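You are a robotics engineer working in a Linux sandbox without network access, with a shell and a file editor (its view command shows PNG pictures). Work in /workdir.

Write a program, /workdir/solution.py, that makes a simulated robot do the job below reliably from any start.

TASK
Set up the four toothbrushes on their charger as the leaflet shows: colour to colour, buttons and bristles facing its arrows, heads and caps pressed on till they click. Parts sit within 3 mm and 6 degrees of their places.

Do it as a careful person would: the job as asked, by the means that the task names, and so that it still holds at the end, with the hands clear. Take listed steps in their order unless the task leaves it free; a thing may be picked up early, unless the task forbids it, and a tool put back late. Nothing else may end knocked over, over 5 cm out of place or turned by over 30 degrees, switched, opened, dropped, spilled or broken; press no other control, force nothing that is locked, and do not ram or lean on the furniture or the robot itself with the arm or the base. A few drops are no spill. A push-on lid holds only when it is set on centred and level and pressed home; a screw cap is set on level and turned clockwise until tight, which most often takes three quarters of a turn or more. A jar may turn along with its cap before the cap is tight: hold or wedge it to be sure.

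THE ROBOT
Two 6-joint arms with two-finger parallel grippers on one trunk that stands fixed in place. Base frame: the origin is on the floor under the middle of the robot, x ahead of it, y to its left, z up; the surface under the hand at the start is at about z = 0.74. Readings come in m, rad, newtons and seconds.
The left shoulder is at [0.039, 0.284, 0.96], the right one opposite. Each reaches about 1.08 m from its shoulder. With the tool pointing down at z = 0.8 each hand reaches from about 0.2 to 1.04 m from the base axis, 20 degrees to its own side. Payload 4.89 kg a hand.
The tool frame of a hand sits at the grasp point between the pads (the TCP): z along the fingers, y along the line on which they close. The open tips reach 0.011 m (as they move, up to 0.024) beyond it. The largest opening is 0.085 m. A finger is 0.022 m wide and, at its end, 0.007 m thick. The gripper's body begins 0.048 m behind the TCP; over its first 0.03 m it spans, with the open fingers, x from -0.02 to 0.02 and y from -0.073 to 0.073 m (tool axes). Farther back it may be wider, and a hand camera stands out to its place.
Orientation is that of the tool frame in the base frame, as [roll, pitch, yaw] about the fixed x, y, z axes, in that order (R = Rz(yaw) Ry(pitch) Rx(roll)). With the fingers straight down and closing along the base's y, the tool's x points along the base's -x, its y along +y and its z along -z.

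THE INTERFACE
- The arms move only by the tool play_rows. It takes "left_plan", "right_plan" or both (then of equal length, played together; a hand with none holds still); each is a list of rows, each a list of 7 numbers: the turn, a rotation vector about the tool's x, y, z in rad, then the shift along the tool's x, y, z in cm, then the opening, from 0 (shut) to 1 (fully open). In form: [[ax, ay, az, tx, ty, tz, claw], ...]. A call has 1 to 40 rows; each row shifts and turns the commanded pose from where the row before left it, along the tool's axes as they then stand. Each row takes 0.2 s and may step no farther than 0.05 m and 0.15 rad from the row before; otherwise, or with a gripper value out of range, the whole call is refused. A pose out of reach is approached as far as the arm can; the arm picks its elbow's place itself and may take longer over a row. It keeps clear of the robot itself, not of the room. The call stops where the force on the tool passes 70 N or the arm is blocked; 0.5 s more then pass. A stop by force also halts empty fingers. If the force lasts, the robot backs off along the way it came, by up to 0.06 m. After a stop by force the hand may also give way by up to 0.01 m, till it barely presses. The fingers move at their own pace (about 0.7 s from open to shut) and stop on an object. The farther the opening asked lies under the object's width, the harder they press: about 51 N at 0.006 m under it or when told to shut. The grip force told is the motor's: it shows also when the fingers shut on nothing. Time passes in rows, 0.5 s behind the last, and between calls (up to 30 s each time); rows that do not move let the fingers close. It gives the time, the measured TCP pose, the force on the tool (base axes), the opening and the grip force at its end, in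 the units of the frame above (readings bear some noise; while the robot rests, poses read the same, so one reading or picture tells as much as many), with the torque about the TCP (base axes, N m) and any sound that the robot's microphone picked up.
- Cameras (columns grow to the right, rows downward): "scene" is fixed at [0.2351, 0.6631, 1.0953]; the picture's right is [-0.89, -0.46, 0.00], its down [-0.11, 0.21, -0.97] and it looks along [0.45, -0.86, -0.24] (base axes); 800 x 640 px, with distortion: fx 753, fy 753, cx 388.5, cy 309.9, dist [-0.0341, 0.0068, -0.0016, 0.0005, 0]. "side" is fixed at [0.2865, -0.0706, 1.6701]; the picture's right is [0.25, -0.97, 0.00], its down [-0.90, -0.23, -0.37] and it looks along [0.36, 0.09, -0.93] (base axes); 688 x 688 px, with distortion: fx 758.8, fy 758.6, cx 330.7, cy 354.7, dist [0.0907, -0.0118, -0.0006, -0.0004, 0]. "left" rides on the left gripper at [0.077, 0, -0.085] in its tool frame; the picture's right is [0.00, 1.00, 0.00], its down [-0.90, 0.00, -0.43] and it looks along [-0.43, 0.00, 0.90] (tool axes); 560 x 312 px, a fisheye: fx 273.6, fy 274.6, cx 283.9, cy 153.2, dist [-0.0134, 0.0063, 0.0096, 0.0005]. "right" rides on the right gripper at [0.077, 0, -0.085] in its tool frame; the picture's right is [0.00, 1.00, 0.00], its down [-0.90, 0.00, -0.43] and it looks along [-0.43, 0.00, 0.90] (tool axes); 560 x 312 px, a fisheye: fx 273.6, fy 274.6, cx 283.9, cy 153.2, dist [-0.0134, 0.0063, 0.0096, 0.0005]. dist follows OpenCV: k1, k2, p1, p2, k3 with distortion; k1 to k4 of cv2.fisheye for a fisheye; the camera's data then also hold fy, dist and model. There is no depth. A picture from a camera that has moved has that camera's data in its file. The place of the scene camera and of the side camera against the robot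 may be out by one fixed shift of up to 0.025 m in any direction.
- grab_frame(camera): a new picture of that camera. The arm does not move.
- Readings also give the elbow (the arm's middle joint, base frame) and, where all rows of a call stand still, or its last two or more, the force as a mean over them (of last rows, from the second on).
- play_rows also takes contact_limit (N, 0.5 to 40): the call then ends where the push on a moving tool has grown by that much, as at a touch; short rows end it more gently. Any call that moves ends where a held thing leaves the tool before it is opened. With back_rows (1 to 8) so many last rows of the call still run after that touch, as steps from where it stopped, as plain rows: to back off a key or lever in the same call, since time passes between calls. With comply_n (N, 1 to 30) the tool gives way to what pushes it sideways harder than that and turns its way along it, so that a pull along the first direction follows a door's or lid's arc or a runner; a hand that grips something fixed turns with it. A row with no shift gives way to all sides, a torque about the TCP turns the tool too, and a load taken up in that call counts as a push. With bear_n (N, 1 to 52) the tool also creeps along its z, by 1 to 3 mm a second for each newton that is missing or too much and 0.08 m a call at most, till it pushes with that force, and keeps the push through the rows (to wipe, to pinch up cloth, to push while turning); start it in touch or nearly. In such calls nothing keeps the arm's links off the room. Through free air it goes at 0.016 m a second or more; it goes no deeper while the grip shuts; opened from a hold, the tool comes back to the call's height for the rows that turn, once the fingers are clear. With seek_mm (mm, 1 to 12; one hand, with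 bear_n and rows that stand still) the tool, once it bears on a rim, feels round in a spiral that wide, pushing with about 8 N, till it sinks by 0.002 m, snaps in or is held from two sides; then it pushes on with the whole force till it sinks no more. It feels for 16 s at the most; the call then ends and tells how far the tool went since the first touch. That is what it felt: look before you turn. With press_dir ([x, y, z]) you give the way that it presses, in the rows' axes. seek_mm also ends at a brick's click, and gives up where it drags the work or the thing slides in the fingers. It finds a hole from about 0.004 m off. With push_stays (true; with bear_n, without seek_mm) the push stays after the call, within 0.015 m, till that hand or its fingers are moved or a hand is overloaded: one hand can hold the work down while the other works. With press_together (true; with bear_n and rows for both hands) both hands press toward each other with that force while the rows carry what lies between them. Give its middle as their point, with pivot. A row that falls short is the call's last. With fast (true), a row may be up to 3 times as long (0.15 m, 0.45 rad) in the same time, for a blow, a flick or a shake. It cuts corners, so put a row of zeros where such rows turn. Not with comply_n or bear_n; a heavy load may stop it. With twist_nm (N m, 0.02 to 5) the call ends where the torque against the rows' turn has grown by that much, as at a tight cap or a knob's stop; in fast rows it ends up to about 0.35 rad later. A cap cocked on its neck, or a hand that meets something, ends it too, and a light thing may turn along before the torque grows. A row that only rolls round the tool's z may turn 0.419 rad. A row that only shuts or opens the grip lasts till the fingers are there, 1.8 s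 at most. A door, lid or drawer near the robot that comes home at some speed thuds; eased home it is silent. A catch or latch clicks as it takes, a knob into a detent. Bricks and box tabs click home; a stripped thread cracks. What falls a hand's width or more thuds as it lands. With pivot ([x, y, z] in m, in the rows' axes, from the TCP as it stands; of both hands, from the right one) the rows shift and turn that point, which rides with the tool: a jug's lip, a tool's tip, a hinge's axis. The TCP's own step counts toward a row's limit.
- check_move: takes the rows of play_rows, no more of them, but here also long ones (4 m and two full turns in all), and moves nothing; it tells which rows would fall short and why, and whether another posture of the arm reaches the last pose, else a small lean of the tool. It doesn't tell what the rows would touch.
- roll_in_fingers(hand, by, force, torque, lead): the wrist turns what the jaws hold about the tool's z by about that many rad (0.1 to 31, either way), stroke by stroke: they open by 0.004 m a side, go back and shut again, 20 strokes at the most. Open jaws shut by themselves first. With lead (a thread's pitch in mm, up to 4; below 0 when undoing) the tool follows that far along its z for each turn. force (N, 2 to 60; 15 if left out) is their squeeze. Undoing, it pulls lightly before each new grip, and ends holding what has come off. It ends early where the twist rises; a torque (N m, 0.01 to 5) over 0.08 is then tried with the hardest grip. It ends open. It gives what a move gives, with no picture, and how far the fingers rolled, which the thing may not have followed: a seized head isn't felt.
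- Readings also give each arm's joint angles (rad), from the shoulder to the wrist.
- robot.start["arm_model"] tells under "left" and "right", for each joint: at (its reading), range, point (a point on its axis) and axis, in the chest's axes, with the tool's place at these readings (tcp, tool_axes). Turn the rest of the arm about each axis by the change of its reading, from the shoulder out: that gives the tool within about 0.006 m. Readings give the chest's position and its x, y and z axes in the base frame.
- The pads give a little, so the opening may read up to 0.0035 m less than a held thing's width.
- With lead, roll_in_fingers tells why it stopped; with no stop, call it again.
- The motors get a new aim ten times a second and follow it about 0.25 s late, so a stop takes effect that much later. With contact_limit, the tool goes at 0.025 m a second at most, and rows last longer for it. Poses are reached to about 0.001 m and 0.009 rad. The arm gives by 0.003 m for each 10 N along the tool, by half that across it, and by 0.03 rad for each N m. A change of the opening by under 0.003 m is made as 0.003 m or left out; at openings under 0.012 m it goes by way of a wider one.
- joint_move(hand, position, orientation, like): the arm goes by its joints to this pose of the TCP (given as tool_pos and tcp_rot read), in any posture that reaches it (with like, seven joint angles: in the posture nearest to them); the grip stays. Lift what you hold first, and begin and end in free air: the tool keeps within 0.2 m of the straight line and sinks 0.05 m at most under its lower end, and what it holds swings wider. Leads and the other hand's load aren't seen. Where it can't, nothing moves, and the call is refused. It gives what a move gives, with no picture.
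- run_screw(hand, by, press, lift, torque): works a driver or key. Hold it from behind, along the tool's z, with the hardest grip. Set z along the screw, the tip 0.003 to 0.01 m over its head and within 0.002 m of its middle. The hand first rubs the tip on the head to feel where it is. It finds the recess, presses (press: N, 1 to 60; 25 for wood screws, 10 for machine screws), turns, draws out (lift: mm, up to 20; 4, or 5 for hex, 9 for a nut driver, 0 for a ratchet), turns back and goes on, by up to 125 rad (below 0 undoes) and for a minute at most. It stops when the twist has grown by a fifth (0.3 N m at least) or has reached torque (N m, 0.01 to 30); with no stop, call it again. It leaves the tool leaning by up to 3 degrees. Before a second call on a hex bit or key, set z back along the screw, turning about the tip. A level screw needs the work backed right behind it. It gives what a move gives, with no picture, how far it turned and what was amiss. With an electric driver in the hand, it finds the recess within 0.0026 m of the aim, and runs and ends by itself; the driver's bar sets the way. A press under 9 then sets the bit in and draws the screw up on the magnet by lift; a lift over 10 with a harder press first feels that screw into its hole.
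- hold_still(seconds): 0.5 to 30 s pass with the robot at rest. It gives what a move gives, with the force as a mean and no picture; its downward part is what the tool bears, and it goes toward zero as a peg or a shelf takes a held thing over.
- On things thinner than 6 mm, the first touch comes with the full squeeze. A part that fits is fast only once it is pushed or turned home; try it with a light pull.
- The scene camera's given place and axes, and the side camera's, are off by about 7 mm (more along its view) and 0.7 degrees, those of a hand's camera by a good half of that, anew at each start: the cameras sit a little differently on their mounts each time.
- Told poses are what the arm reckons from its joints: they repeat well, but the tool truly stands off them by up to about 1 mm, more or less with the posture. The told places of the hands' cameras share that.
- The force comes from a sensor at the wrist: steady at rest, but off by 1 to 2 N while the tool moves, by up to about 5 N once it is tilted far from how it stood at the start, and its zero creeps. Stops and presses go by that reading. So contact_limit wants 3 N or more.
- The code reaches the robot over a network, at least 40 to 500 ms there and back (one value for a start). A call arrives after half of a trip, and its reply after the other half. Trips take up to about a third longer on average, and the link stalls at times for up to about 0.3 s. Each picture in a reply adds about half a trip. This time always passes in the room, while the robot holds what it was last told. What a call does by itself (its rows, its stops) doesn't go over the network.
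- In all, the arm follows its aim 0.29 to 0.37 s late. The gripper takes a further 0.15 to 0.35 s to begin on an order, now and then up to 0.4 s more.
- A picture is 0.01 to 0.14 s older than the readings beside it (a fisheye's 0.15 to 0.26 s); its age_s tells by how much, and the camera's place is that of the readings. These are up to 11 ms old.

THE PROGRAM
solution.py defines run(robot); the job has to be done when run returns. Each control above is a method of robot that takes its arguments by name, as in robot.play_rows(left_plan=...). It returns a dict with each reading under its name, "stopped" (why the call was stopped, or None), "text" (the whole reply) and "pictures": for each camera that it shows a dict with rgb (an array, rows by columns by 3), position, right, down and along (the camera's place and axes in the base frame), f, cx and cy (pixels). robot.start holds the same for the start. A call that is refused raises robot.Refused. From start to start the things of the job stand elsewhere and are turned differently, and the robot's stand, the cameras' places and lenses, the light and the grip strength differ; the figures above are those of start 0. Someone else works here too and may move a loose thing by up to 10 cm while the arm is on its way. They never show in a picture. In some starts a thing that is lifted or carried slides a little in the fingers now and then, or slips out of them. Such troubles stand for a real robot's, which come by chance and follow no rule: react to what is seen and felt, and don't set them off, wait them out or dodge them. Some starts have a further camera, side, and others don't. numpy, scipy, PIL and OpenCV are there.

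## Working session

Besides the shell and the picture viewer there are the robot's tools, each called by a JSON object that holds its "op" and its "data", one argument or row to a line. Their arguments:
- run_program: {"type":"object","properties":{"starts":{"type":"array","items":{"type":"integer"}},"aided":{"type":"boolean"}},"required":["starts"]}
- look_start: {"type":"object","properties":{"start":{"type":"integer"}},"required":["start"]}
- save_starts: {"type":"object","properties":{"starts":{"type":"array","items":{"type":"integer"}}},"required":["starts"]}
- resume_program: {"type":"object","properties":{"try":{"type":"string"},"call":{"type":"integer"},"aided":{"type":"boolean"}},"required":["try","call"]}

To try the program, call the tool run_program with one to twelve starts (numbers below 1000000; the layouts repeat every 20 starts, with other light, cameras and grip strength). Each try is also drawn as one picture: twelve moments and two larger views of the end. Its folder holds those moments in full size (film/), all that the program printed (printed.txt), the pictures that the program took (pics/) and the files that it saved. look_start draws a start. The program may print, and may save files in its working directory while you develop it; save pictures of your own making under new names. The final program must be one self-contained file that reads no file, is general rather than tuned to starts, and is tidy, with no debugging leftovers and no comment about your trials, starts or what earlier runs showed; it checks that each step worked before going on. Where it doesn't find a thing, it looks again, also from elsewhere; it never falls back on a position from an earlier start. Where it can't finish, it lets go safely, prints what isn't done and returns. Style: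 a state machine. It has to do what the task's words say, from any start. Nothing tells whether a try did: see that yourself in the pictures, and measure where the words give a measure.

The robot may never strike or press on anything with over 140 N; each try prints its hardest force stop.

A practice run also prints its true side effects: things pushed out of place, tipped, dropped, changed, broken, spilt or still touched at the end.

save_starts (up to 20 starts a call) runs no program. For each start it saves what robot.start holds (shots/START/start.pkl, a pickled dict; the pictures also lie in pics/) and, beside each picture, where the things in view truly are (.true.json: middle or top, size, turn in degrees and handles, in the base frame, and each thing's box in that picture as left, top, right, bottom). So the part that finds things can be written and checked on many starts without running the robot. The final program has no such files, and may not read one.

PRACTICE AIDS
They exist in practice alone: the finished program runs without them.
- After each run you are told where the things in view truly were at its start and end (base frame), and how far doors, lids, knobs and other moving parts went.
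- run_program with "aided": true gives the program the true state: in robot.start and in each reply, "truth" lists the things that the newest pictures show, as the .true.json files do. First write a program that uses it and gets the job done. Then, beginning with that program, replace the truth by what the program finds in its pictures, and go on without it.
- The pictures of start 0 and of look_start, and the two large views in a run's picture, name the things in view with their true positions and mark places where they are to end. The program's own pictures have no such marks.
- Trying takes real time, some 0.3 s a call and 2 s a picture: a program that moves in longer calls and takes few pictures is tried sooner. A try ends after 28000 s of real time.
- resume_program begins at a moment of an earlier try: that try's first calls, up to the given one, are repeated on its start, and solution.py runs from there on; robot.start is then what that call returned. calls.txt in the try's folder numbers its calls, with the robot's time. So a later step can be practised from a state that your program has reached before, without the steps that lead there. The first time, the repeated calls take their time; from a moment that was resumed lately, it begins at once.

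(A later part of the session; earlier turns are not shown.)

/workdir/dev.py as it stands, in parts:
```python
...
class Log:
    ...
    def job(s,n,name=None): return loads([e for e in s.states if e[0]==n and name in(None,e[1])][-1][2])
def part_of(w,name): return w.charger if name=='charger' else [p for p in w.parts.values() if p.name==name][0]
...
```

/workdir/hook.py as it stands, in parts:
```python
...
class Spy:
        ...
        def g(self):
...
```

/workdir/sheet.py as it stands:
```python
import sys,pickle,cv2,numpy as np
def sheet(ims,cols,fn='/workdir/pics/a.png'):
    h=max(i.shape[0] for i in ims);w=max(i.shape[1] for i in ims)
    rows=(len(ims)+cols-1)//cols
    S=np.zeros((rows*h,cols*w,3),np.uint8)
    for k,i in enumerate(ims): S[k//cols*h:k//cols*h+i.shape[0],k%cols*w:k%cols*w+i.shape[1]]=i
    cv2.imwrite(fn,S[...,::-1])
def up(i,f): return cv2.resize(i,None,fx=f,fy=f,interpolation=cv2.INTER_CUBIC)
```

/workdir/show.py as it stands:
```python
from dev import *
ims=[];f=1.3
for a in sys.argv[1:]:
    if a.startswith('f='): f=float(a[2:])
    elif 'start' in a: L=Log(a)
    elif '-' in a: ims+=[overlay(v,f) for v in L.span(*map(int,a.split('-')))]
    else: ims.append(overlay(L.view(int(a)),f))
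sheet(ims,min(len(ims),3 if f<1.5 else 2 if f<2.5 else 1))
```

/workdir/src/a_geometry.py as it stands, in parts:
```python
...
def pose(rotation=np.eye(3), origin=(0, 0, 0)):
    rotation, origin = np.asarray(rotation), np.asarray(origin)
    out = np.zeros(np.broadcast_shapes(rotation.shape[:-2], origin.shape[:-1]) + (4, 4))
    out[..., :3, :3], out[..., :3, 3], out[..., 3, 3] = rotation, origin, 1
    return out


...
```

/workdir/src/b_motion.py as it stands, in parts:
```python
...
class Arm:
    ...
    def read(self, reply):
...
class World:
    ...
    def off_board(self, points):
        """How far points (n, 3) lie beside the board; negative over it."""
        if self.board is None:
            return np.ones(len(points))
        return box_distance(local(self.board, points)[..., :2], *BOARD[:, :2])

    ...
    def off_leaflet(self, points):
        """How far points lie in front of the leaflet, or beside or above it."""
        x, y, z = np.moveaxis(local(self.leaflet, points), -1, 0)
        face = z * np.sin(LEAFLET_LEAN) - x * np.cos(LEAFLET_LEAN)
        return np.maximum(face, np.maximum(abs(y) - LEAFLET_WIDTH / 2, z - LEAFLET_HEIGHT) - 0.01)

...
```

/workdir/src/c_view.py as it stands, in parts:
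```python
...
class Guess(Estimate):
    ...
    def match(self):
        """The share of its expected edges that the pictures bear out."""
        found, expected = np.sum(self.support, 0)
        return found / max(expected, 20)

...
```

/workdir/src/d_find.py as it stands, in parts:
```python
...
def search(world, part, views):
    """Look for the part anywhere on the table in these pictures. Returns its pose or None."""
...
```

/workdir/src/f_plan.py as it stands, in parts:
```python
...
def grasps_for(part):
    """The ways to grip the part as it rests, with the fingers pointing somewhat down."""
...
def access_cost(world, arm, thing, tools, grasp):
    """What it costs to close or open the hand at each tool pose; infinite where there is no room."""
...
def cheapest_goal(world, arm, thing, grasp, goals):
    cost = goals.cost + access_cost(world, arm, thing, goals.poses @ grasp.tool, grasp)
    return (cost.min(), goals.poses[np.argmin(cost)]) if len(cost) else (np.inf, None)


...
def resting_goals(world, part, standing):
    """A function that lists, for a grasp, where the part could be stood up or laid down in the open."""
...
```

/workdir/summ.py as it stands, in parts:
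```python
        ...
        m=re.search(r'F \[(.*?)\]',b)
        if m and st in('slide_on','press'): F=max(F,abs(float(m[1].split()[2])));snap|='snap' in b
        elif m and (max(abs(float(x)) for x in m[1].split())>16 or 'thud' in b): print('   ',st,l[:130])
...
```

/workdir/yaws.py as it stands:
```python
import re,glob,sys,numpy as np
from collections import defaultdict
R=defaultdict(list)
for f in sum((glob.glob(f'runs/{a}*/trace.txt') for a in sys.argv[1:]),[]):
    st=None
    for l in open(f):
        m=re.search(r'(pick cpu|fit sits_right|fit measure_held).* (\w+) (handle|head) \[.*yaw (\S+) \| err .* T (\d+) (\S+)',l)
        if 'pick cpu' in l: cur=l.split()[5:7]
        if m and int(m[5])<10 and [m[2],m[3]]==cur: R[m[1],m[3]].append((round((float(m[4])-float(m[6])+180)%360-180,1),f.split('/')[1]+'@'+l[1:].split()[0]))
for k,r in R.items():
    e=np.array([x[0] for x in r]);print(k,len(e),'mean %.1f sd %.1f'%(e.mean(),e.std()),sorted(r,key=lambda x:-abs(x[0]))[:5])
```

{"op": "run_program", "data": {
  "starts": [2,4,6,14,15,16],
  "aided": true
}}

```text
start 2: the program ran to its end; ended at 1605 s after 694 calls; force stops 0; side effects: none; picture: runs/010_start2/film.png
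truly, at the start (base frame, m): family charger middle [0.616, 0.078, 0.768], turned 54.0 degrees; blue toothbrush handle middle [0.786, 0.258, 0.82], turned -66.0 degrees; orange toothbrush handle middle [0.686, 0.26, 0.82], turned -131.0 degrees; green toothbrush handle middle [0.837, 0.338, 0.82], turned -41.0 degrees; pink toothbrush handle middle [0.737, 0.339, 0.82], turned -106.0 degrees; blue brush head middle [0.779, -0.132, 0.785], turned -121.0 degrees; blue brush cap middle [0.89, -0.031, 0.762], turned -173.0 degrees; orange brush head middle [0.687, -0.22, 0.785], turned -56.0 degrees; orange brush cap middle [0.879, 0.267, 0.762], turned -20.0 degrees; green brush head middle [0.689, -0.13, 0.785], turned -81.0 degrees; green brush cap middle [0.812, 0.028, 0.762], turned 22.0 degrees; pink brush head middle [0.777, -0.222, 0.785], turned -141.0 degrees; pink brush cap middle [0.803, -0.056, 0.762], turned 150.0 degrees
truly, at the end (base frame, m): family charger middle [0.515, 0.0, 0.759], turned -90.0 degrees; blue toothbrush handle middle [0.521, 0.09, 0.826], turned -91.0 degrees; orange toothbrush handle middle [0.521, 0.03, 0.826], turned -91.0 degrees; green toothbrush handle middle [0.521, -0.03, 0.826], turned -91.0 degrees; pink toothbrush handle middle [0.521, -0.09, 0.826], turned -90.0 degrees; blue brush head middle [0.521, 0.09, 0.913], turned -90.0 degrees; blue brush cap middle [0.521, 0.09, 0.936], turned -7.0 degrees; orange brush head middle [0.521, 0.03, 0.913], turned -90.0 degrees; orange brush cap middle [0.521, 0.03, 0.936], turned 1.0 degrees; green brush head middle [0.521, -0.03, 0.913], turned -90.0 degrees; green brush cap middle [0.521, -0.03, 0.936], turned 8.0 degrees; pink brush head middle [0.521, -0.09, 0.913],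 turned -90.0 degrees; pink brush cap middle [0.521, -0.09, 0.936], turned -19.0 degrees
truly, parts that move: entrance handle turns from 0 (shut) to 35 (open) degrees: -0 at the start, -0 to -0 on the way, -0 at the end
setbacks 0 open []

start 4: the program ran to its end; ended at 1535 s after 695 calls; force stops 0; side effects: none; picture: runs/010_start4/film.png
truly, at the start (base frame, m): family charger middle [0.557, -0.077, 0.769], turned 116.0 degrees; blue toothbrush handle middle [0.689, 0.079, 0.82], turned -70.0 degrees; orange toothbrush handle middle [0.589, 0.087, 0.82], turned -135.0 degrees; green toothbrush handle middle [0.745, 0.154, 0.82], turned -45.0 degrees; pink toothbrush handle middle [0.645, 0.162, 0.82], turned -110.0 degrees; blue brush head middle [0.657, -0.31, 0.785], turned -125.0 degrees; blue brush cap middle [0.784, -0.001, 0.762], turned -76.0 degrees; orange brush head middle [0.56, -0.393, 0.785], turned -60.0 degrees; orange brush cap middle [0.733, -0.277, 0.762], turned 14.0 degrees; green brush head middle [0.568, -0.303, 0.785], turned -85.0 degrees; green brush cap middle [0.873, -0.254, 0.752], turned -178.0 degrees; pink brush head middle [0.65, -0.4, 0.785], turned -145.0 degrees; pink brush cap middle [0.824, -0.127, 0.762], turned -169.0 degrees; toothbrush board middle [0.673, -0.121, 0.751], turned -95.0 degrees
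truly, at the end (base frame, m): family charger middle [0.394, -0.02, 0.759], turned -90.0 degrees; blue toothbrush handle middle [0.4, 0.07, 0.826], turned -91.0 degrees; orange toothbrush handle middle [0.4, 0.01, 0.826], turned -90.0 degrees; green toothbrush handle middle [0.4, -0.05, 0.826], turned -90.0 degrees; pink toothbrush handle middle [0.4, -0.11, 0.826], turned -90.0 degrees; blue brush head middle [0.4, 0.07, 0.913], turned -90.0 degrees; blue brush cap middle [0.4, 0.07, 0.936], turned 0.0 degrees; orange brush head middle [0.4, 0.01, 0.913], turned -90.0 degrees; orange brush cap middle [0.4, 0.01, 0.936], turned -1.0 degrees; green brush head middle [0.4, -0.05, 0.913], turned -90.0 degrees; green brush cap middle [0.4, -0.05, 0.936], turned 54.0 degrees; pink brush head middle [0.4, -0.11, 0.913], turned -90.0 degrees; pink brush cap middle [0.4, -0.11, 0.936], turned 1.0 degrees
truly, parts that move: entrance handle turns from 0 (shut) to 35 (open) degrees: -0 at the start, -0 to -0 on the way, -0 at the end
setbacks 0 open []

start 6: the program ran to its end; ended at 1850 s after 745 calls; force stops 0; side effects: none; picture: runs/010_start6/film.png
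truly, at the start (base frame, m): family charger middle [0.478, 0.033, 0.769], turned 136.0 degrees; blue toothbrush handle middle [0.64, 0.25, 0.82], turned -65.0 degrees; orange toothbrush handle middle [0.54, 0.25, 0.82], turned -130.0 degrees; green toothbrush handle middle [0.69, 0.33, 0.82], turned -40.0 degrees; pink toothbrush handle middle [0.59, 0.33, 0.82], turned -105.0 degrees; blue brush head middle [0.64, -0.14, 0.785], turned -120.0 degrees; blue brush cap middle [0.723, -0.079, 0.762], turned -46.0 degrees; orange brush head middle [0.55, -0.23, 0.785], turned -55.0 degrees; orange brush cap middle [0.649, -0.068, 0.762], turned -76.0 degrees; green brush head middle [0.55, -0.14, 0.785], turned -80.0 degrees; green brush cap middle [0.82, -0.025, 0.752], turned -4.0 degrees; pink brush head middle [0.64, -0.23, 0.785], turned -140.0 degrees; pink brush cap middle [0.782, 0.212, 0.762], turned 0.0 degrees; toothbrush board middle [0.64, 0.05, 0.751], turned -90.0 degrees; toothbrush leaflet middle [0.927, 0.014, 0.873], turned -90.0 degrees; entrance handle middle [0.987, 0.595, 1.06], turned to -0.0 degrees (shut 0.0, open 35.0)
truly, at the end (base frame, m): family charger middle [0.374, 0.0, 0.759], turned -90.0 degrees; blue toothbrush handle middle [0.38, 0.09, 0.826], turned -90.0 degrees; orange toothbrush handle middle [0.38, 0.03, 0.826], turned -90.0 degrees; green toothbrush handle middle [0.381, -0.03, 0.826], turned -90.0 degrees; pink toothbrush handle middle [0.381, -0.09, 0.826], turned -91.0 degrees; blue brush head middle [0.38, 0.09, 0.913], turned -90.0 degrees; blue brush cap middle [0.38, 0.09, 0.936], turned 0.0 degrees; orange brush head middle [0.38, 0.03, 0.913], turned -90.0 degrees; orange brush cap middle [0.38, 0.03,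 0.936], turned 1.0 degrees; green brush head middle [0.381, -0.03, 0.913], turned -90.0 degrees; green brush cap middle [0.381, -0.03, 0.936], turned -89.0 degrees; pink brush head middle [0.381, -0.09, 0.913], turned -90.0 degrees; pink brush cap middle [0.381, -0.09, 0.936], turned 79.0 degrees
truly, parts that move: entrance handle turns from 0 (shut) to 35 (open) degrees: -0 at the start, -0 to -0 on the way, -0 at the end
setbacks 2 open []

start 14: the program ran to its end; ended at 1820 s after 747 calls; force stops 0; side effects: none; picture: runs/010_start14/film.png
truly, at the start (base frame, m): family charger middle [0.495, 0.05, 0.769], turned 129.0 degrees; blue toothbrush handle middle [0.641, 0.221, 0.82], turned -67.0 degrees; orange toothbrush handle middle [0.541, 0.225, 0.82], turned -132.0 degrees; green toothbrush handle middle [0.694, 0.299, 0.82], turned -42.0 degrees; pink toothbrush handle middle [0.594, 0.303, 0.82], turned -107.0 degrees; blue brush head middle [0.626, -0.169, 0.785], turned -122.0 degrees; blue brush cap middle [0.731, -0.13, 0.762], turned 123.0 degrees; orange brush head middle [0.533, -0.255, 0.785], turned -57.0 degrees; orange brush cap middle [0.67, -0.127, 0.762], turned 176.0 degrees; green brush head middle [0.536, -0.165, 0.785], turned -82.0 degrees; green brush cap middle [0.726, 0.011, 0.762], turned -132.0 degrees; pink brush head middle [0.623, -0.259, 0.785], turned -142.0 degrees; pink brush cap middle [0.814, 0.005, 0.752], turned 6.0 degrees; toothbrush board middle [0.633, 0.021, 0.751], turned -92.0 degrees; entrance handle middle [0.987, 0.495, 1.06], turned to -0.0 degrees (shut 0.0, open 35.0)
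truly, at the end (base frame, m): family charger middle [0.374, 0.019, 0.759], turned -90.0 degrees; blue toothbrush handle middle [0.379, 0.109, 0.826], turned -90.0 degrees; orange toothbrush handle middle [0.38, 0.049, 0.826], turned -90.0 degrees; green toothbrush handle middle [0.38, -0.011, 0.826], turned -90.0 degrees; pink toothbrush handle middle [0.381, -0.07, 0.826], turned -89.0 degrees; blue brush head middle [0.379, 0.109, 0.913], turned -90.0 degrees; blue brush cap middle [0.379, 0.109, 0.936], turned 10.0 degrees; orange brush head middle [0.38, 0.049, 0.913], turned -90.0 degrees; orange brush cap middle [0.38, 0.049, 0.936], turned 147.0 degrees; green brush head middle [0.38, -0.011, 0.913], turned -89.0 degrees; green brush cap middle [0.38, -0.011, 0.936], turned 1.0 degrees; pink brush head middle [0.381, -0.07, 0.913], turned -90.0 degrees; pink brush cap middle [0.381, -0.07, 0.936], turned 62.0 degrees
truly, parts that move: entrance handle turns from 0 (shut) to 35 (open) degrees: -0 at the start, -0 to -0 on the way, -0 at the end
setbacks 2 open []

start 15: the program ran to its end; ended at 1831 s after 729 calls; force stops 0; side effects: none; picture: runs/010_start15/film.png
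truly, at the start (base frame, m): family charger middle [0.556, -0.008, 0.769], turned -34.0 degrees; blue toothbrush handle middle [0.689, 0.162, 0.82], turned -70.0 degrees; orange toothbrush handle middle [0.589, 0.17, 0.82], turned -135.0 degrees; green toothbrush handle middle [0.745, 0.238, 0.82], turned -45.0 degrees; pink toothbrush handle middle [0.645, 0.246, 0.82], turned -110.0 degrees; blue brush head middle [0.657, -0.227, 0.785], turned -125.0 degrees; blue brush cap middle [0.719, -0.029, 0.762], turned 68.0 degrees; orange brush head middle [0.56, -0.309, 0.785], turned -60.0 degrees; orange brush cap middle [0.704, -0.236, 0.762], turned 123.0 degrees; green brush head middle [0.568, -0.219, 0.785], turned -85.0 degrees; green brush cap middle [0.833, 0.169, 0.762], turned -45.0 degrees; pink brush head middle [0.65, -0.316, 0.785], turned -145.0 degrees; pink brush cap middle [0.859, 0.046, 0.756], turned -26.0 degrees; toothbrush board middle [0.673, -0.037, 0.751], turned -95.0 degrees; toothbrush leaflet middle [0.969, -0.08, 0.873], turned -91.0 degrees
truly, at the end (base frame, m): family charger middle [0.415, 0.0, 0.759], turned -90.0 degrees; blue toothbrush handle middle [0.421, 0.09, 0.826], turned -91.0 degrees; orange toothbrush handle middle [0.421, 0.029, 0.826], turned -91.0 degrees; green toothbrush handle middle [0.421, -0.031, 0.826], turned -91.0 degrees; pink toothbrush handle middle [0.421, -0.091, 0.826], turned -90.0 degrees; blue brush head middle [0.421, 0.09, 0.913], turned -90.0 degrees; blue brush cap middle [0.421, 0.09, 0.936], turned -90.0 degrees; orange brush head middle [0.421, 0.029, 0.913], turned -90.0 degrees; orange brush cap middle [0.421, 0.029, 0.936], turned 45.0 degrees; green brush head middle [0.421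, -0.031, 0.913], turned -90.0 degrees; green brush cap middle [0.421, -0.031, 0.936], turned 0.0 degrees; pink brush head middle [0.421, -0.091, 0.913], turned -90.0 degrees; pink brush cap middle [0.859, 0.046, 0.756], turned -26.0 degrees
truly, parts that move: entrance handle turns from 0 (shut) to 35 (open) degrees: -0 at the start, -0 to -0 on the way, -0 at the end
setbacks 2 open ['pink cap']

start 16: the program ran to its end; ended at 1674 s after 716 calls; force stops 0; side effects: none; picture: runs/010_start16/film.png
truly, at the start (base frame, m): family charger middle [0.644, -0.03, 0.769], turned -156.0 degrees; blue toothbrush handle middle [0.788, 0.115, 0.82], turned -70.0 degrees; orange toothbrush handle middle [0.689, 0.124, 0.82], turned -135.0 degrees; green toothbrush handle middle [0.845, 0.191, 0.82], turned -45.0 degrees; pink toothbrush handle middle [0.745, 0.2, 0.82], turned -110.0 degrees; blue brush head middle [0.755, -0.273, 0.785], turned -125.0 degrees; blue brush cap middle [0.916, -0.105, 0.762], turned -91.0 degrees; orange brush head middle [0.657, -0.355, 0.785], turned -60.0 degrees; orange brush cap middle [0.842, 0.104, 0.762], turned 165.0 degrees; green brush head middle [0.665, -0.265, 0.785], turned -85.0 degrees; green brush cap middle [0.971, -0.057, 0.752], turned -180.0 degrees; pink brush head middle [0.747, -0.363, 0.785], turned -145.0 degrees; pink brush cap middle [0.795, -0.117, 0.762], turned -71.0 degrees; toothbrush board middle [0.771, -0.084, 0.751], turned -95.0 degrees
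truly, at the end (base frame, m): family charger middle [0.514, -0.06, 0.759], turned -90.0 degrees; blue toothbrush handle middle [0.521, 0.03, 0.826], turned -91.0 degrees; orange toothbrush handle middle [0.52, -0.03, 0.826], turned -91.0 degrees; green toothbrush handle middle [0.52, -0.091, 0.826], turned -90.0 degrees; pink toothbrush handle middle [0.52, -0.15, 0.826], turned -89.0 degrees; blue brush head middle [0.521, 0.03, 0.913], turned -90.0 degrees; blue brush cap middle [0.521, 0.03, 0.936], turned 4.0 degrees; orange brush head middle [0.52, -0.03, 0.913], turned -90.0 degrees; orange brush cap middle [0.52, -0.03, 0.936], turned 15.0 degrees; green brush head middle [0.52, -0.091, 0.913], turned -90.0 degrees; green brush cap middle [0.52, -0.091, 0.936], turned -145.0 degrees; pink brush head middle [0.52, -0.15, 0.913], turned -90.0 degrees; pink brush cap middle [0.52, -0.15, 0.936], turned -1.0 degrees
truly, parts that move: entrance handle turns from 0 (shut) to 35 (open) degrees: -0 at the start, -0 to -0 on the way, -0 at the end
setbacks 0 open []
```

```bash
cd /workdir && python summ.py 010 | grep -v NOSNAP | awk '!(/no room yet/ && seen[$NF $(NF-1)]++>1)'; for s in 2 4 6 14 15 16; do python - <<E
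import re
T=open('/workdir/runs/010_start$s/trace.txt').read().splitlines();st='';o=[]
for l in T:
    m=re.match(r'\[(\d+) \S+ (\w+) cpu',l)
    if m:
        if st=='tamp': o.append('%d%s'%(F,'' if sn else 'NOSNAP@'+m[1]))
        st=m[2];F=0;sn=False
    m=re.search(r'F \[(.*?)\]',l)
    if m and st=='tamp': F=max(F,abs(float(m[1].split()[2])));sn|='snap' in l
print($s,o)
E
done; python yaws.py 010; grep -h "check_seated" runs/010_start2/trace.txt | cut -c1-130
```

```text
== 010_start14 [747 1819s] END setbacks 2
    tamp [251 640s]       left z 0.9756 F [ 0.  1. 20.] w 0.0   
    tamp [252 641s]       left z 0.9753 F [ 0.  0. 25.] w 0.0   
    tamp [253 642s]       left z 0.9715 F [ 1.  1. 21.] w 0.0  snap 
    tamp [309 774s]       right z 0.9761 F [-0. -1. 20.] w 0.0   
    tamp [310 776s]       right z 0.9752 F [-0. -1. 25.] w 0.0   
    tamp [311 777s]       right z 0.9716 F [-1. -1. 23.] w 0.0  snap 
    tamp [367 904s]       right z 0.9765 F [ 0. -1. 21.] w 0.0   
    tamp [368 905s]       right z 0.9758 F [ 0. -2. 26.] w 0.0   
    tamp [369 907s]       right z 0.9718 F [ 0. -1. 22.] w 0.0  snap 
    line_up [438 1073s]       right z 0.9769 F [-1.  0.  2.] w 0.0 stopped in row 17 (right hand): the held thud 
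    [438 1073s] NOTE line_up: the right arm stopped on its way: stopped in row 17 (right hand): the held thing left the tool; the commanded pose is now th
    tamp [514 1252s]       left z 0.9762 F [ 1.  0. 18.] w 0.0   
    tamp [515 1253s]       left z 0.976 F [ 1.  0. 24.] w 0.0   
    tamp [516 1255s]       left z 0.9749 F [ 1.  1. 27.] w 0.0  snap 
    tamp [570 1394s]       right z 0.9767 F [ 0. -1. 17.] w 0.0   
    tamp [571 1396s]       right z 0.9754 F [-0. -1. 22.] w 0.0  snap 
    [591 1447s] NOTE set_down: the right arm stopped on its way: stopped in row 7 (right hand): the held thing left the tool; the commanded pose is now th
== 010_start15 [729 1831s] END setbacks 2
    tamp [249 654s]       left z 0.9765 F [-1.  1. 20.] w 0.0   
    tamp [250 655s]       left z 0.9758 F [-1.  0. 25.] w 0.0   
    tamp [251 656s]       left z 0.9753 F [-1.  0. 29.] w 0.0   
    tamp [252 658s]       left z 0.9754 F [-1.  0. 33.] w 0.0   
    tamp [253 659s]       left z 0.9712 F [-0.  1. 31.] w 0.0  snap 
    tamp [306 791s]       right z 0.9771 F [ 1.  0. 17.] w 0.0   
    tamp [307 792s]       right z 0.9766 F [ 0. -1. 23.] w 0.0   
    tamp [308 794s]       right z 0.9759 F [ 1. -0. 26.] w 0.0   
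    tamp [309 796s]       right z 0.9732 F [ 0. -0. 24.] w 0.0   
    tamp [310 797s]       right z 0.9715 F [-0. -0. 27.] w 0.0  snap 
    tamp [365 931s]       right z 0.9764 F [ 1.  1. 17.] w 0.0   
    tamp [366 933s]       right z 0.9762 F [ 1.  0. 21.] w 0.0   
    tamp [367 934s]       right z 0.9755 F [ 0. -0. 26.] w 0.0   
    tamp [368 936s]       right z 0.9715 F [ 0. -0. 22.] w 0.0  snap 
    tamp [423 1068s]       left z 0.9719 F [-0.  1. 18.] w 0.0  snap 
    line_up [442 1119s]       right z 0.9545 F [1. 1. 1.] w 0.0 stopped in row 6 (right hand): the held  thud 
    [442 1119s] NOTE line_up: the right arm stopped on its way: stopped in row 6 (right hand): the held thing left the tool; the commanded pose is now the
    [484 1213s] NOTE line_up: the right arm stopped on its way: stopped in row 5 (right hand): the held thing left the tool; the commanded pose is now the
    tamp [559 1400s]       right z 0.9766 F [ 0.  0. 17.] w 0.0   
    tamp [560 1402s]       right z 0.9764 F [ 0.  0. 24.] w 0.0   
    tamp [561 1403s]       right z 0.9755 F [ 0. -0. 27.] w 0.0  snap 
    [572 1428s] NOTE plan_part: there is no room yet to grip the pink cap
    tamp [623 1568s]       left z 0.9764 F [-0.  1. 23.] w 0.0   
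    tamp [624 1569s]       left z 0.9756 F [-0.  1. 26.] w 0.0  snap 
    [685 1727s] NOTE plan_part: there is no room yet to grip the pink cap
    [729 1831s] NOTE Not done: pink cap
== 010_start16 [716 1674s] END setbacks 0
    tamp [307 746s]       right z 0.976 F [-0. -1. 20.] w 0.0   
    tamp [308 747s]       right z 0.9718 F [ 0. -0. 17.] w 0.0  snap 
    tamp [364 873s]       right z 0.9762 F [ 0.  0. 20.] w 0.0   
    tamp [365 874s]       right z 0.9758 F [ 0. -0. 25.] w 0.0   
    tamp [366 876s]       right z 0.9717 F [ 0. -1. 23.] w 0.0  snap 
    tamp [425 1018s]       left z 0.9755 F [-1. -0. 20.] w 0.0   
    tamp [426 1019s]       left z 0.9719 F [-1.  0. 17.] w 0.0  snap 
    tamp [552 1318s]       right z 0.9768 F [-0. -0. 17.] w 0.0   
    tamp [553 1319s]       right z 0.9766 F [-0. -0. 21.] w 0.0   
    tamp [554 1320s]       right z 0.9758 F [-1. -1. 24.] w 0.0  snap 
    tamp [609 1449s]       left z 0.9766 F [-1. -0. 18.] w 0.0   
    tamp [610 1450s]       left z 0.9764 F [-2. -0. 22.] w 0.0   
    tamp [611 1452s]       left z 0.9755 F [-2.  0. 24.] w 0.0  snap 
    tamp [688 1627s]       right z 0.9767 F [ 0. -1. 17.] w 0.0   
    tamp [689 1628s]       right z 0.9755 F [-1. -1. 21.] w 0.0  snap 
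== 010_start2 [694 1605s] END setbacks 0
    tamp [252 631s]       left z 0.9756 F [-0. -1. 19.] w 0.0   
    tamp [253 632s]       left z 0.9753 F [-0. -1. 24.] w 0.0   
    tamp [254 633s]       left z 0.9712 F [ 0.  0. 21.] w 0.0  snap 
    tamp [308 753s]       right z 0.9765 F [-0. -1. 19.] w 0.0   
    tamp [309 754s]       right z 0.9758 F [-1. -1. 25.] w 0.0   
    tamp [310 755s]       right z 0.9755 F [-1. -1. 27.] w 0.0   
    tamp [311 756s]       right z 0.9714 F [ 0. -2. 27.] w 0.0  snap 
    tamp [367 879s]       right z 0.975 F [-1. -1. 20.] w 0.0   
    tamp [368 880s]       right z 0.9716 F [-0. -2. 19.] w 0.0  snap 
    tamp [422 995s]       left z 0.9766 F [-0.  0. 20.] w 0.0   
    tamp [423 996s]       left z 0.9757 F [-1.  0. 25.] w 0.0   
    tamp [424 998s]       left z 0.9754 F [-1.  0. 29.] w 0.0   
    tamp [425 999s]       left z 0.9713 F [-0.  1. 25.] w 0.0  snap 
    tamp [479 1131s]       right z 0.9763 F [ 0. -1. 19.] w 0.0   
    tamp [480 1132s]       right z 0.9762 F [ 0. -1. 22.] w 0.0   
    tamp [481 1134s]       right z 0.9759 F [ 0. -1. 27.] w 0.0   
    tamp [482 1135s]       right z 0.975 F [ 0. -2. 30.] w 0.0  snap 
    tamp [534 1254s]       right z 0.9765 F [ 0. -1. 18.] w 0.0   
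    tamp [535 1255s]       right z 0.9764 F [ 0. -1. 22.] w 0.0   
    tamp [536 1256s]       right z 0.9762 F [ 1. -1. 26.] w 0.0   
    tamp [537 1257s]       right z 0.9753 F [-0. -2. 30.] w 0.0  snap 
    tamp [591 1381s]       left z 0.9761 F [-0.  0. 22.] w 0.0   
    tamp [592 1382s]       left z 0.9754 F [-1.  0. 25.] w 0.0  snap 
== 010_start4 [695 1534s] END setbacks 0
    tamp [302 682s]       right z 0.9719 F [-1.  0. 19.] w 0.0  snap 
    tamp [420 941s]       left z 0.9761 F [-1.  1. 20.] w 0.0   
    tamp [421 942s]       left z 0.9733 F [-1.  2. 18.] w 0.0   
    tamp [422 943s]       left z 0.9717 F [-1.  2. 21.] w 0.0  snap 
    tamp [475 1059s]       left z 0.9758 F [-1.  1. 20.] w 0.0  snap 
    tamp [531 1182s]       left z 0.9757 F [ 0.  1. 20.] w 0.0  snap 
    tamp [667 1490s]       right z 0.9767 F [-1.  1. 23.] w 0.0   
    tamp [668 1491s]       right z 0.9755 F [-1.  1. 26.] w 0.0  snap 
== 010_start6 [745 1850s] END setbacks 2
    tamp [249 638s]       right z 0.9767 F [-1. -0. 17.] w 0.0   
    tamp [250 639s]       right z 0.9766 F [-1. -0. 22.] w 0.0   
    tamp [251 640s]       right z 0.9757 F [-1. -0. 27.] w 0.0   
    tamp [252 642s]       right z 0.973 F [-1. -0. 24.] w 0.0   
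    tamp [253 643s]       right z 0.9714 F [-1. -0. 28.] w 0.0  snap 
    tamp [360 905s]       left z 0.9754 F [-1.  1. 21.] w 0.0   
    tamp [361 906s]       left z 0.9719 F [-1.  1. 18.] w 0.0  snap 
    [538 1366s] NOTE line_up: the right arm stopped on its way: out of reach
    [562 1430s] NOTE pick: the left arm stopped on its way: stopped in row 8 (left hand): the held thing left the tool; the commanded pose is now the meas
    tamp [662 1662s]       right z 0.9765 F [-2.  0. 20.] w 0.0   
    tamp [663 1663s]       right z 0.9762 F [-2.  1. 24.] w 0.0   
    tamp [664 1665s]       right z 0.9755 F [-2. -0. 27.] w 0.0  snap 
    tamp [716 1795s]       right z 0.9766 F [-1.  0. 18.] w 0.0   
    tamp [717 1797s]       right z 0.9764 F [-1. -0. 25.] w 0.0   
    tamp [718 1798s]       right z 0.9754 F [-2. -0. 27.] w 0.0  snap 
2 ['24', '27', '20', '29', '30', '30', '25', '1']
4 ['2', '19', '15', '21', '20', '20', '2', '26']
6 ['28', '1', '21', '14', '1', '2', '27', '27']
14 ['25', '25', '26', '1', '27', '22', '2', '2']
15 ['33', '27', '26', '18', '27', '26', '2']
16 ['13', '20', '25', '20', '1', '24', '24', '21']
('pick cpu', 'handle') 24 mean 0.6 sd 0.5 [(1.7, '010_start16@152'), (1.7, '010_start4@151'), (1.7, '010_start15@151'), (1.1, '010_start2@152'), (1.0, '010_start15@94')]
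('fit measure_held', 'handle') 24 mean 0.4 sd 0.5 [(1.8, '010_start15@163'), (1.1, '010_start16@164'), (1.1, '010_start6@163'), (0.9, '010_start15@107'), (0.9, '010_start2@164')]
('pick cpu', 'head') 24 mean -1.4 sd 5.3 [(-13.1, '010_start4@376'), (-12.9, '010_start14@381'), (-10.0, '010_start15@380'), (-8.1, '010_start2@380'), (-7.2, '010_start16@382')]
('fit measure_held', 'head') 24 mean -0.0 sd 0.2 [(-0.7, '010_start14@278'), (0.6, '010_start4@389'), (-0.5, '010_start4@327'), (0.4, '010_start14@336'), (-0.3, '010_start14@219')]
[691 1596s]    fit check_seated 0.78 moved 0.5 0.2 blue handle [0.5209 0.0896 0.8261] tilt 0.1 yaw -89.5 | err [-0.1 -0.4  0.1] T 
[691 1596s]    fit check_seated 0.93 moved 0.3 0.8 orange handle [0.5211 0.029  0.8262] tilt 0.3 yaw -90.4 | err [ 0.1 -1.   0.2] 
[691 1596s]    fit check_seated 0.87 moved 0.6 0.7 green handle [ 0.5211 -0.0306  0.8262] tilt 0.2 yaw -91.3 | err [ 0.1 -0.6  0.2
[691 1596s]    fit check_seated 0.88 moved 0.7 0.7 pink handle [ 0.5214 -0.0909  0.8263] tilt 0.2 yaw -90.7 | err [ 0.4 -0.9  0.3]
[691 1596s]    fit check_seated 0.88 moved 1.1 1.1 blue head [0.5202 0.0895 0.9132] tilt 1.0 yaw -90.1 | err [-0.8 -0.5  0.2] T 0 
[691 1596s]    fit check_seated 0.9 moved 0.2 0.4 orange head [0.5214 0.0293 0.9132] tilt 0.5 yaw -90.1 | err [ 0.4 -0.7  0.2] T 0
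[691 1596s]    fit check_seated 0.9 moved 0.5 0.3 green head [ 0.5211 -0.0303  0.9132] tilt 0.4 yaw -90.1 | err [ 0.1 -0.3  0.2] T
[691 1596s]    fit check_seated 0.9 moved 0.6 0.9 pink head [ 0.5212 -0.0907  0.9133] tilt 0.9 yaw -90.1 | err [ 0.2 -0.7  0.3] T 
[691 1596s]    fit check_seated 0.99 moved 1.0 0.6 blue cap [0.5211 0.0898 0.9364] tilt 0.5 yaw -90.1 | err [ 0.1 -0.2  0.4] T 0 -
[691 1596s]    fit check_seated 1.0 moved 0.3 0.1 orange cap [0.5213 0.0293 0.9364] tilt 0.1 yaw -90.1 | err [ 0.3 -0.7  0.4] T 0 
[691 1596s]    fit check_seated 1.0 moved 0.5 0.6 green cap [ 0.5213 -0.0304  0.9365] tilt 0.6 yaw -90.1 | err [ 0.3 -0.4  0.5] T 
[691 1596s]    fit check_seated 0.99 moved 0.7 0.0 pink cap [ 0.521  -0.0905  0.9366] tilt 0.1 yaw -90.1 | err [-0.  -0.5  0.6] T 
```

```bash
cd /workdir && sed -i "s/if m and st in('slide_on','press'):/if m and st in('slide_on','press','tamp'):/" summ.py && ./seg 010_start15 566 574; ./seg 010_start6 520 540; ./py show.py f=1.6 010_start15 566-572
```

```text
[568 1418s]    fit measure_seated [1. 1.] moved 0.3 0.2 green cap [ 0.4214 -0.0311  0.9363] tilt 0.2 yaw -90.1 | err [ 0.4 -0.1  0.3] T 0 0.0
[568 1418s]    fit measure_seated [0.84 0.82] moved 0.2 0.2 green head [ 0.4214 -0.0312  0.9133] tilt 0.2 yaw -90.1 | err [ 0.4 -0.2  0.3] T 0 -90.0
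[568 1418s] choose cpu 127 green cap [ 0.4214 -0.0311  0.9363] tilt 0.2 yaw -90.1 | err [ 0.4 -0.1  0.3] T 0 0.0
[568 1418s] plan_part cpu 127 pink cap [0.8579 0.0452 0.7561] tilt 180.0 yaw 89.9 | err [-1.1 -0.8  0.1] T 180 -26.0
[572 1428s]    NOTE plan_part: there is no room yet to grip the pink cap
[572 1428s] choose cpu 128 pink cap [0.8585 0.0455 0.7563] tilt 180.0 yaw 89.9 | err [-0.5 -0.5  0.3] T 180 -26.0
[572 1428s] plan_part cpu 128 blue cap [ 0.692  -0.0009  0.7625] tilt 90.0 yaw -125.2 | err [0.  0.1 0.5] T 90 145.0
[522 1318s]    fit measure_seated [1.   0.98] moved 0.9 0.3 blue cap [0.3811 0.09   0.9367] tilt 0.2 yaw -89.9 | err [2.1 0.  0.7] T 0 -1.0
[522 1318s]    fit measure_seated [0.85 0.77] moved 0.8 0.3 blue head [0.3815 0.0902 0.9137] tilt 0.3 yaw -89.9 | err [2.5 0.2 0.7] T 0 -90.0
[522 1318s] choose cpu 109 blue cap [0.3811 0.09   0.9367] tilt 0.2 yaw -89.9 | err [2.1 0.  0.7] T 0 -1.0
[522 1318s] plan_part cpu 109 pink cap [0.7824 0.2124 0.7627] tilt 90.0 yaw 7.0 | err [-0.6  0.4  0.7] T 89 0.0
[527 1332s] pick cpu 111 pink cap [0.7822 0.2124 0.7626] tilt 90.0 yaw 13.9 | err [-0.8  0.4  0.6] T 89 0.0
[527 1332s]    plan left seat cost 2.02 w 0.024 at [21.  0. 26.] pick z [ 0.64  0.08 -0.77] x [-0.76 -0.1  -0.64] place z [-0.55  0.54 -0.64] x [-0.45  0.46  0.77] [ 0.397 -0.104  0.947]
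[530 1338s]    fit pick [0.98] moved 0.1 0.1 pink cap [0.7822 0.2124 0.7626] tilt 90.0 yaw 25.9 | err [-0.8  0.4  0.6] T 89 0.0
[534 1348s] line_up cpu 111 
[538 1366s]       right z 1.0517 F [-1.  2.  3.] w 0.0377   ['right hand out of reach, approached as far as the arm can']
[538 1366s] SETBACK the right arm stopped on its way: out of reach
[538 1366s]    NOTE line_up: the right arm stopped on its way: out of reach
[538 1366s] recover cpu 112 
[540 1371s] set_down cpu 112 
```

View /workdir/pics/a.png

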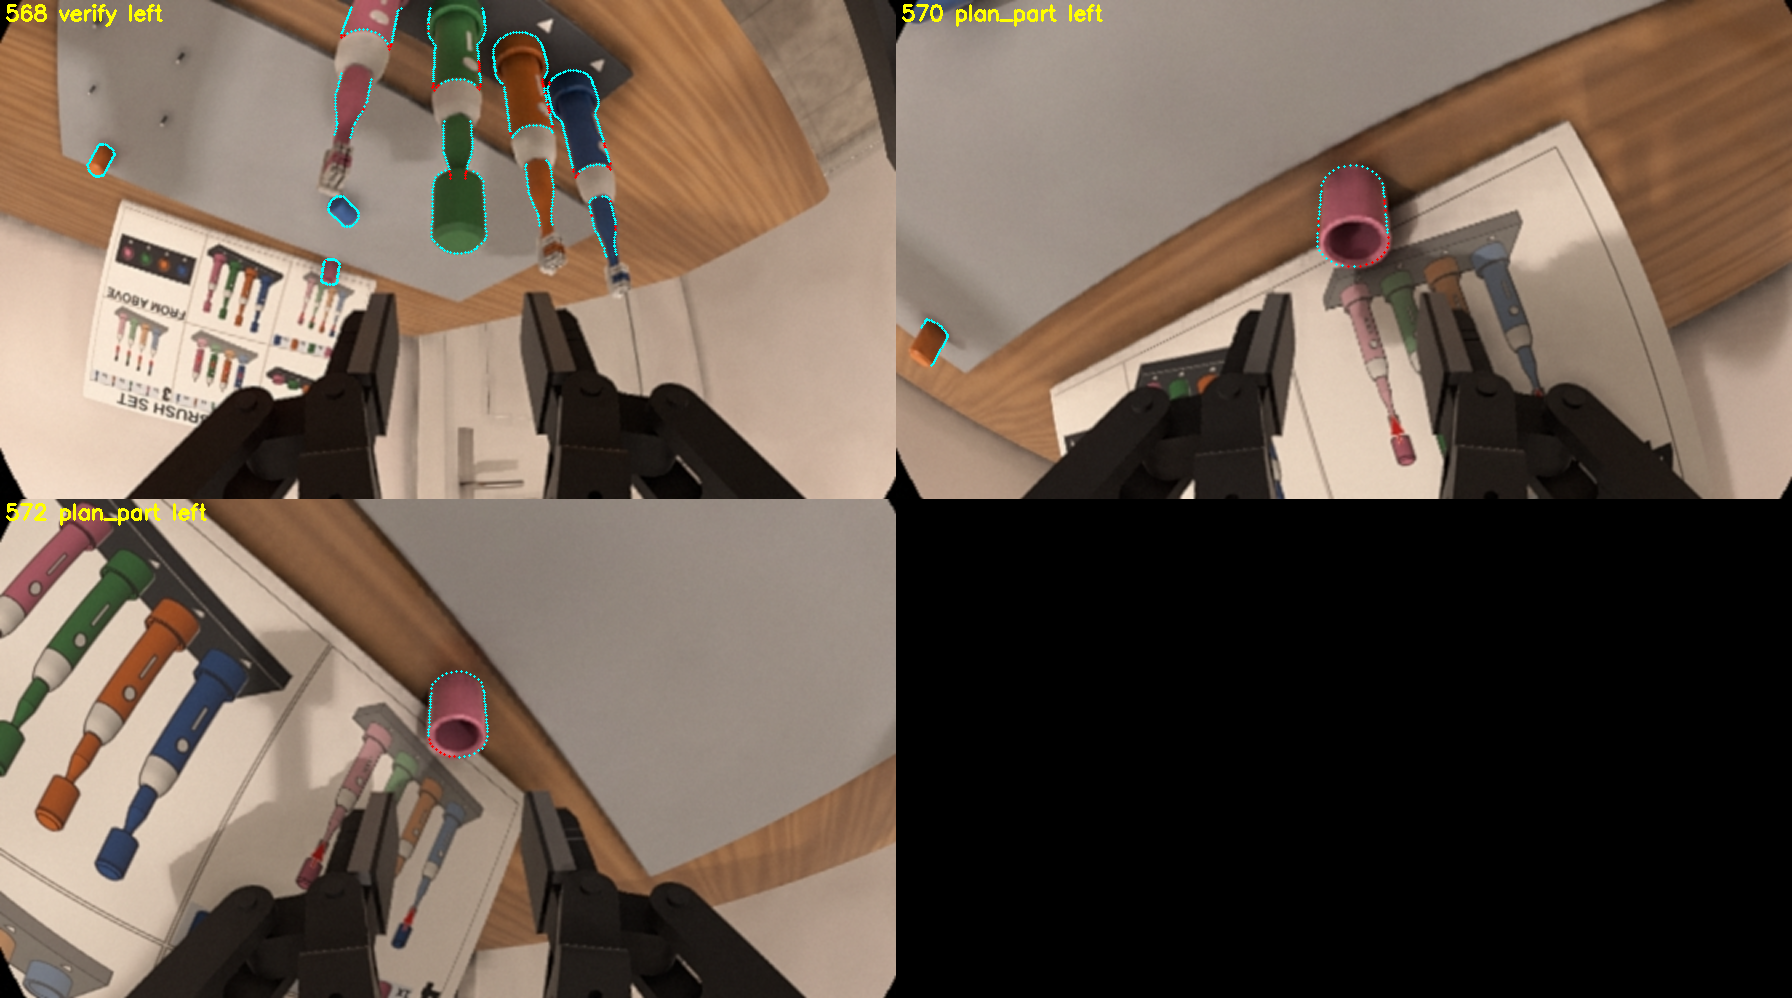

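```bash
cd /workdir && cat > t19.py <<'E'
from dev import *
L=Log('010_start15');j=L.job(572,'choose');w=j.world;w.inland=L.inland;p=part_of(w,'pink cap')
print(p.pose.round(3),w.off_leaflet(p.pose[None,:3,3]-.032*Z),w.off_board(p.pose[None,:3,3]))
G=grasps_for(p);T=np.array([g.tool for g in G]);print(len(G))
for arm in w.arms:
    c=access_cost(w,arm,p,p.pose@T,G[0]);ok=np.flatnonzero(np.isfinite(c));W=p.pose@T
    tilt=np.degrees(np.arccos(-W[ok,2,2])).round()
    print(arm.name,len(ok),np.unique(tilt,return_counts=True))
    order=ok[np.argsort(c[ok]+[G[i].cost for i in ok])]
    print(np.degrees(np.arccos(-W[order[:120],2,2])).round())
    gf=resting_goals(w,p,False)
    for t in np.unique(tilt):
        i=ok[tilt==t][0];print(t,W[i,:3,2].round(2),W[i,:3,0].round(2),[round(cheapest_goal(w,arm,p,G[i],gf(G[i]))[0],1) for i in ok[tilt==t][:8]])
E
./py t19.py
```

```text
[[ 1.    -0.001 -0.     0.859]
 [-0.001 -1.    -0.     0.045]
 [-0.     0.    -1.     0.772]
 [ 0.     0.     0.     1.   ]] [0.01428862] [0.02545613]
768
left 25 (array([ 0., 10., 20., 30., 40., 50.]), array([2, 4, 5, 5, 5, 4]))
[10. 20. 30. 40. 30. 40. 20. 10. 30. 20. 10. 40. 20. 30. 30. 40.  0.  0. 20. 40. 50. 10. 50. 50. 50.]
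0.0 [-0. -0. -1.] [-1.  0.  0.] [inf, inf]
10.0 [ 0.17  0.04 -0.98] [-0.95 -0.25 -0.17] [inf, inf, inf, inf]
20.0 [ 0.33  0.09 -0.94] [0.91 0.24 0.34] [inf, inf, inf, inf, inf]
30.0 [ 0.48  0.13 -0.87] [0.84 0.22 0.5 ] [inf, inf, inf, inf, inf]
40.0 [ 0.62  0.17 -0.77] [0.74 0.2  0.64] [inf, inf, inf, inf, inf]
50.0 [ 0.66  0.38 -0.64] [0.56 0.32 0.77] [inf, inf, inf, inf]
right 0 (array([], dtype=float64), array([], dtype=int64))
[]
```

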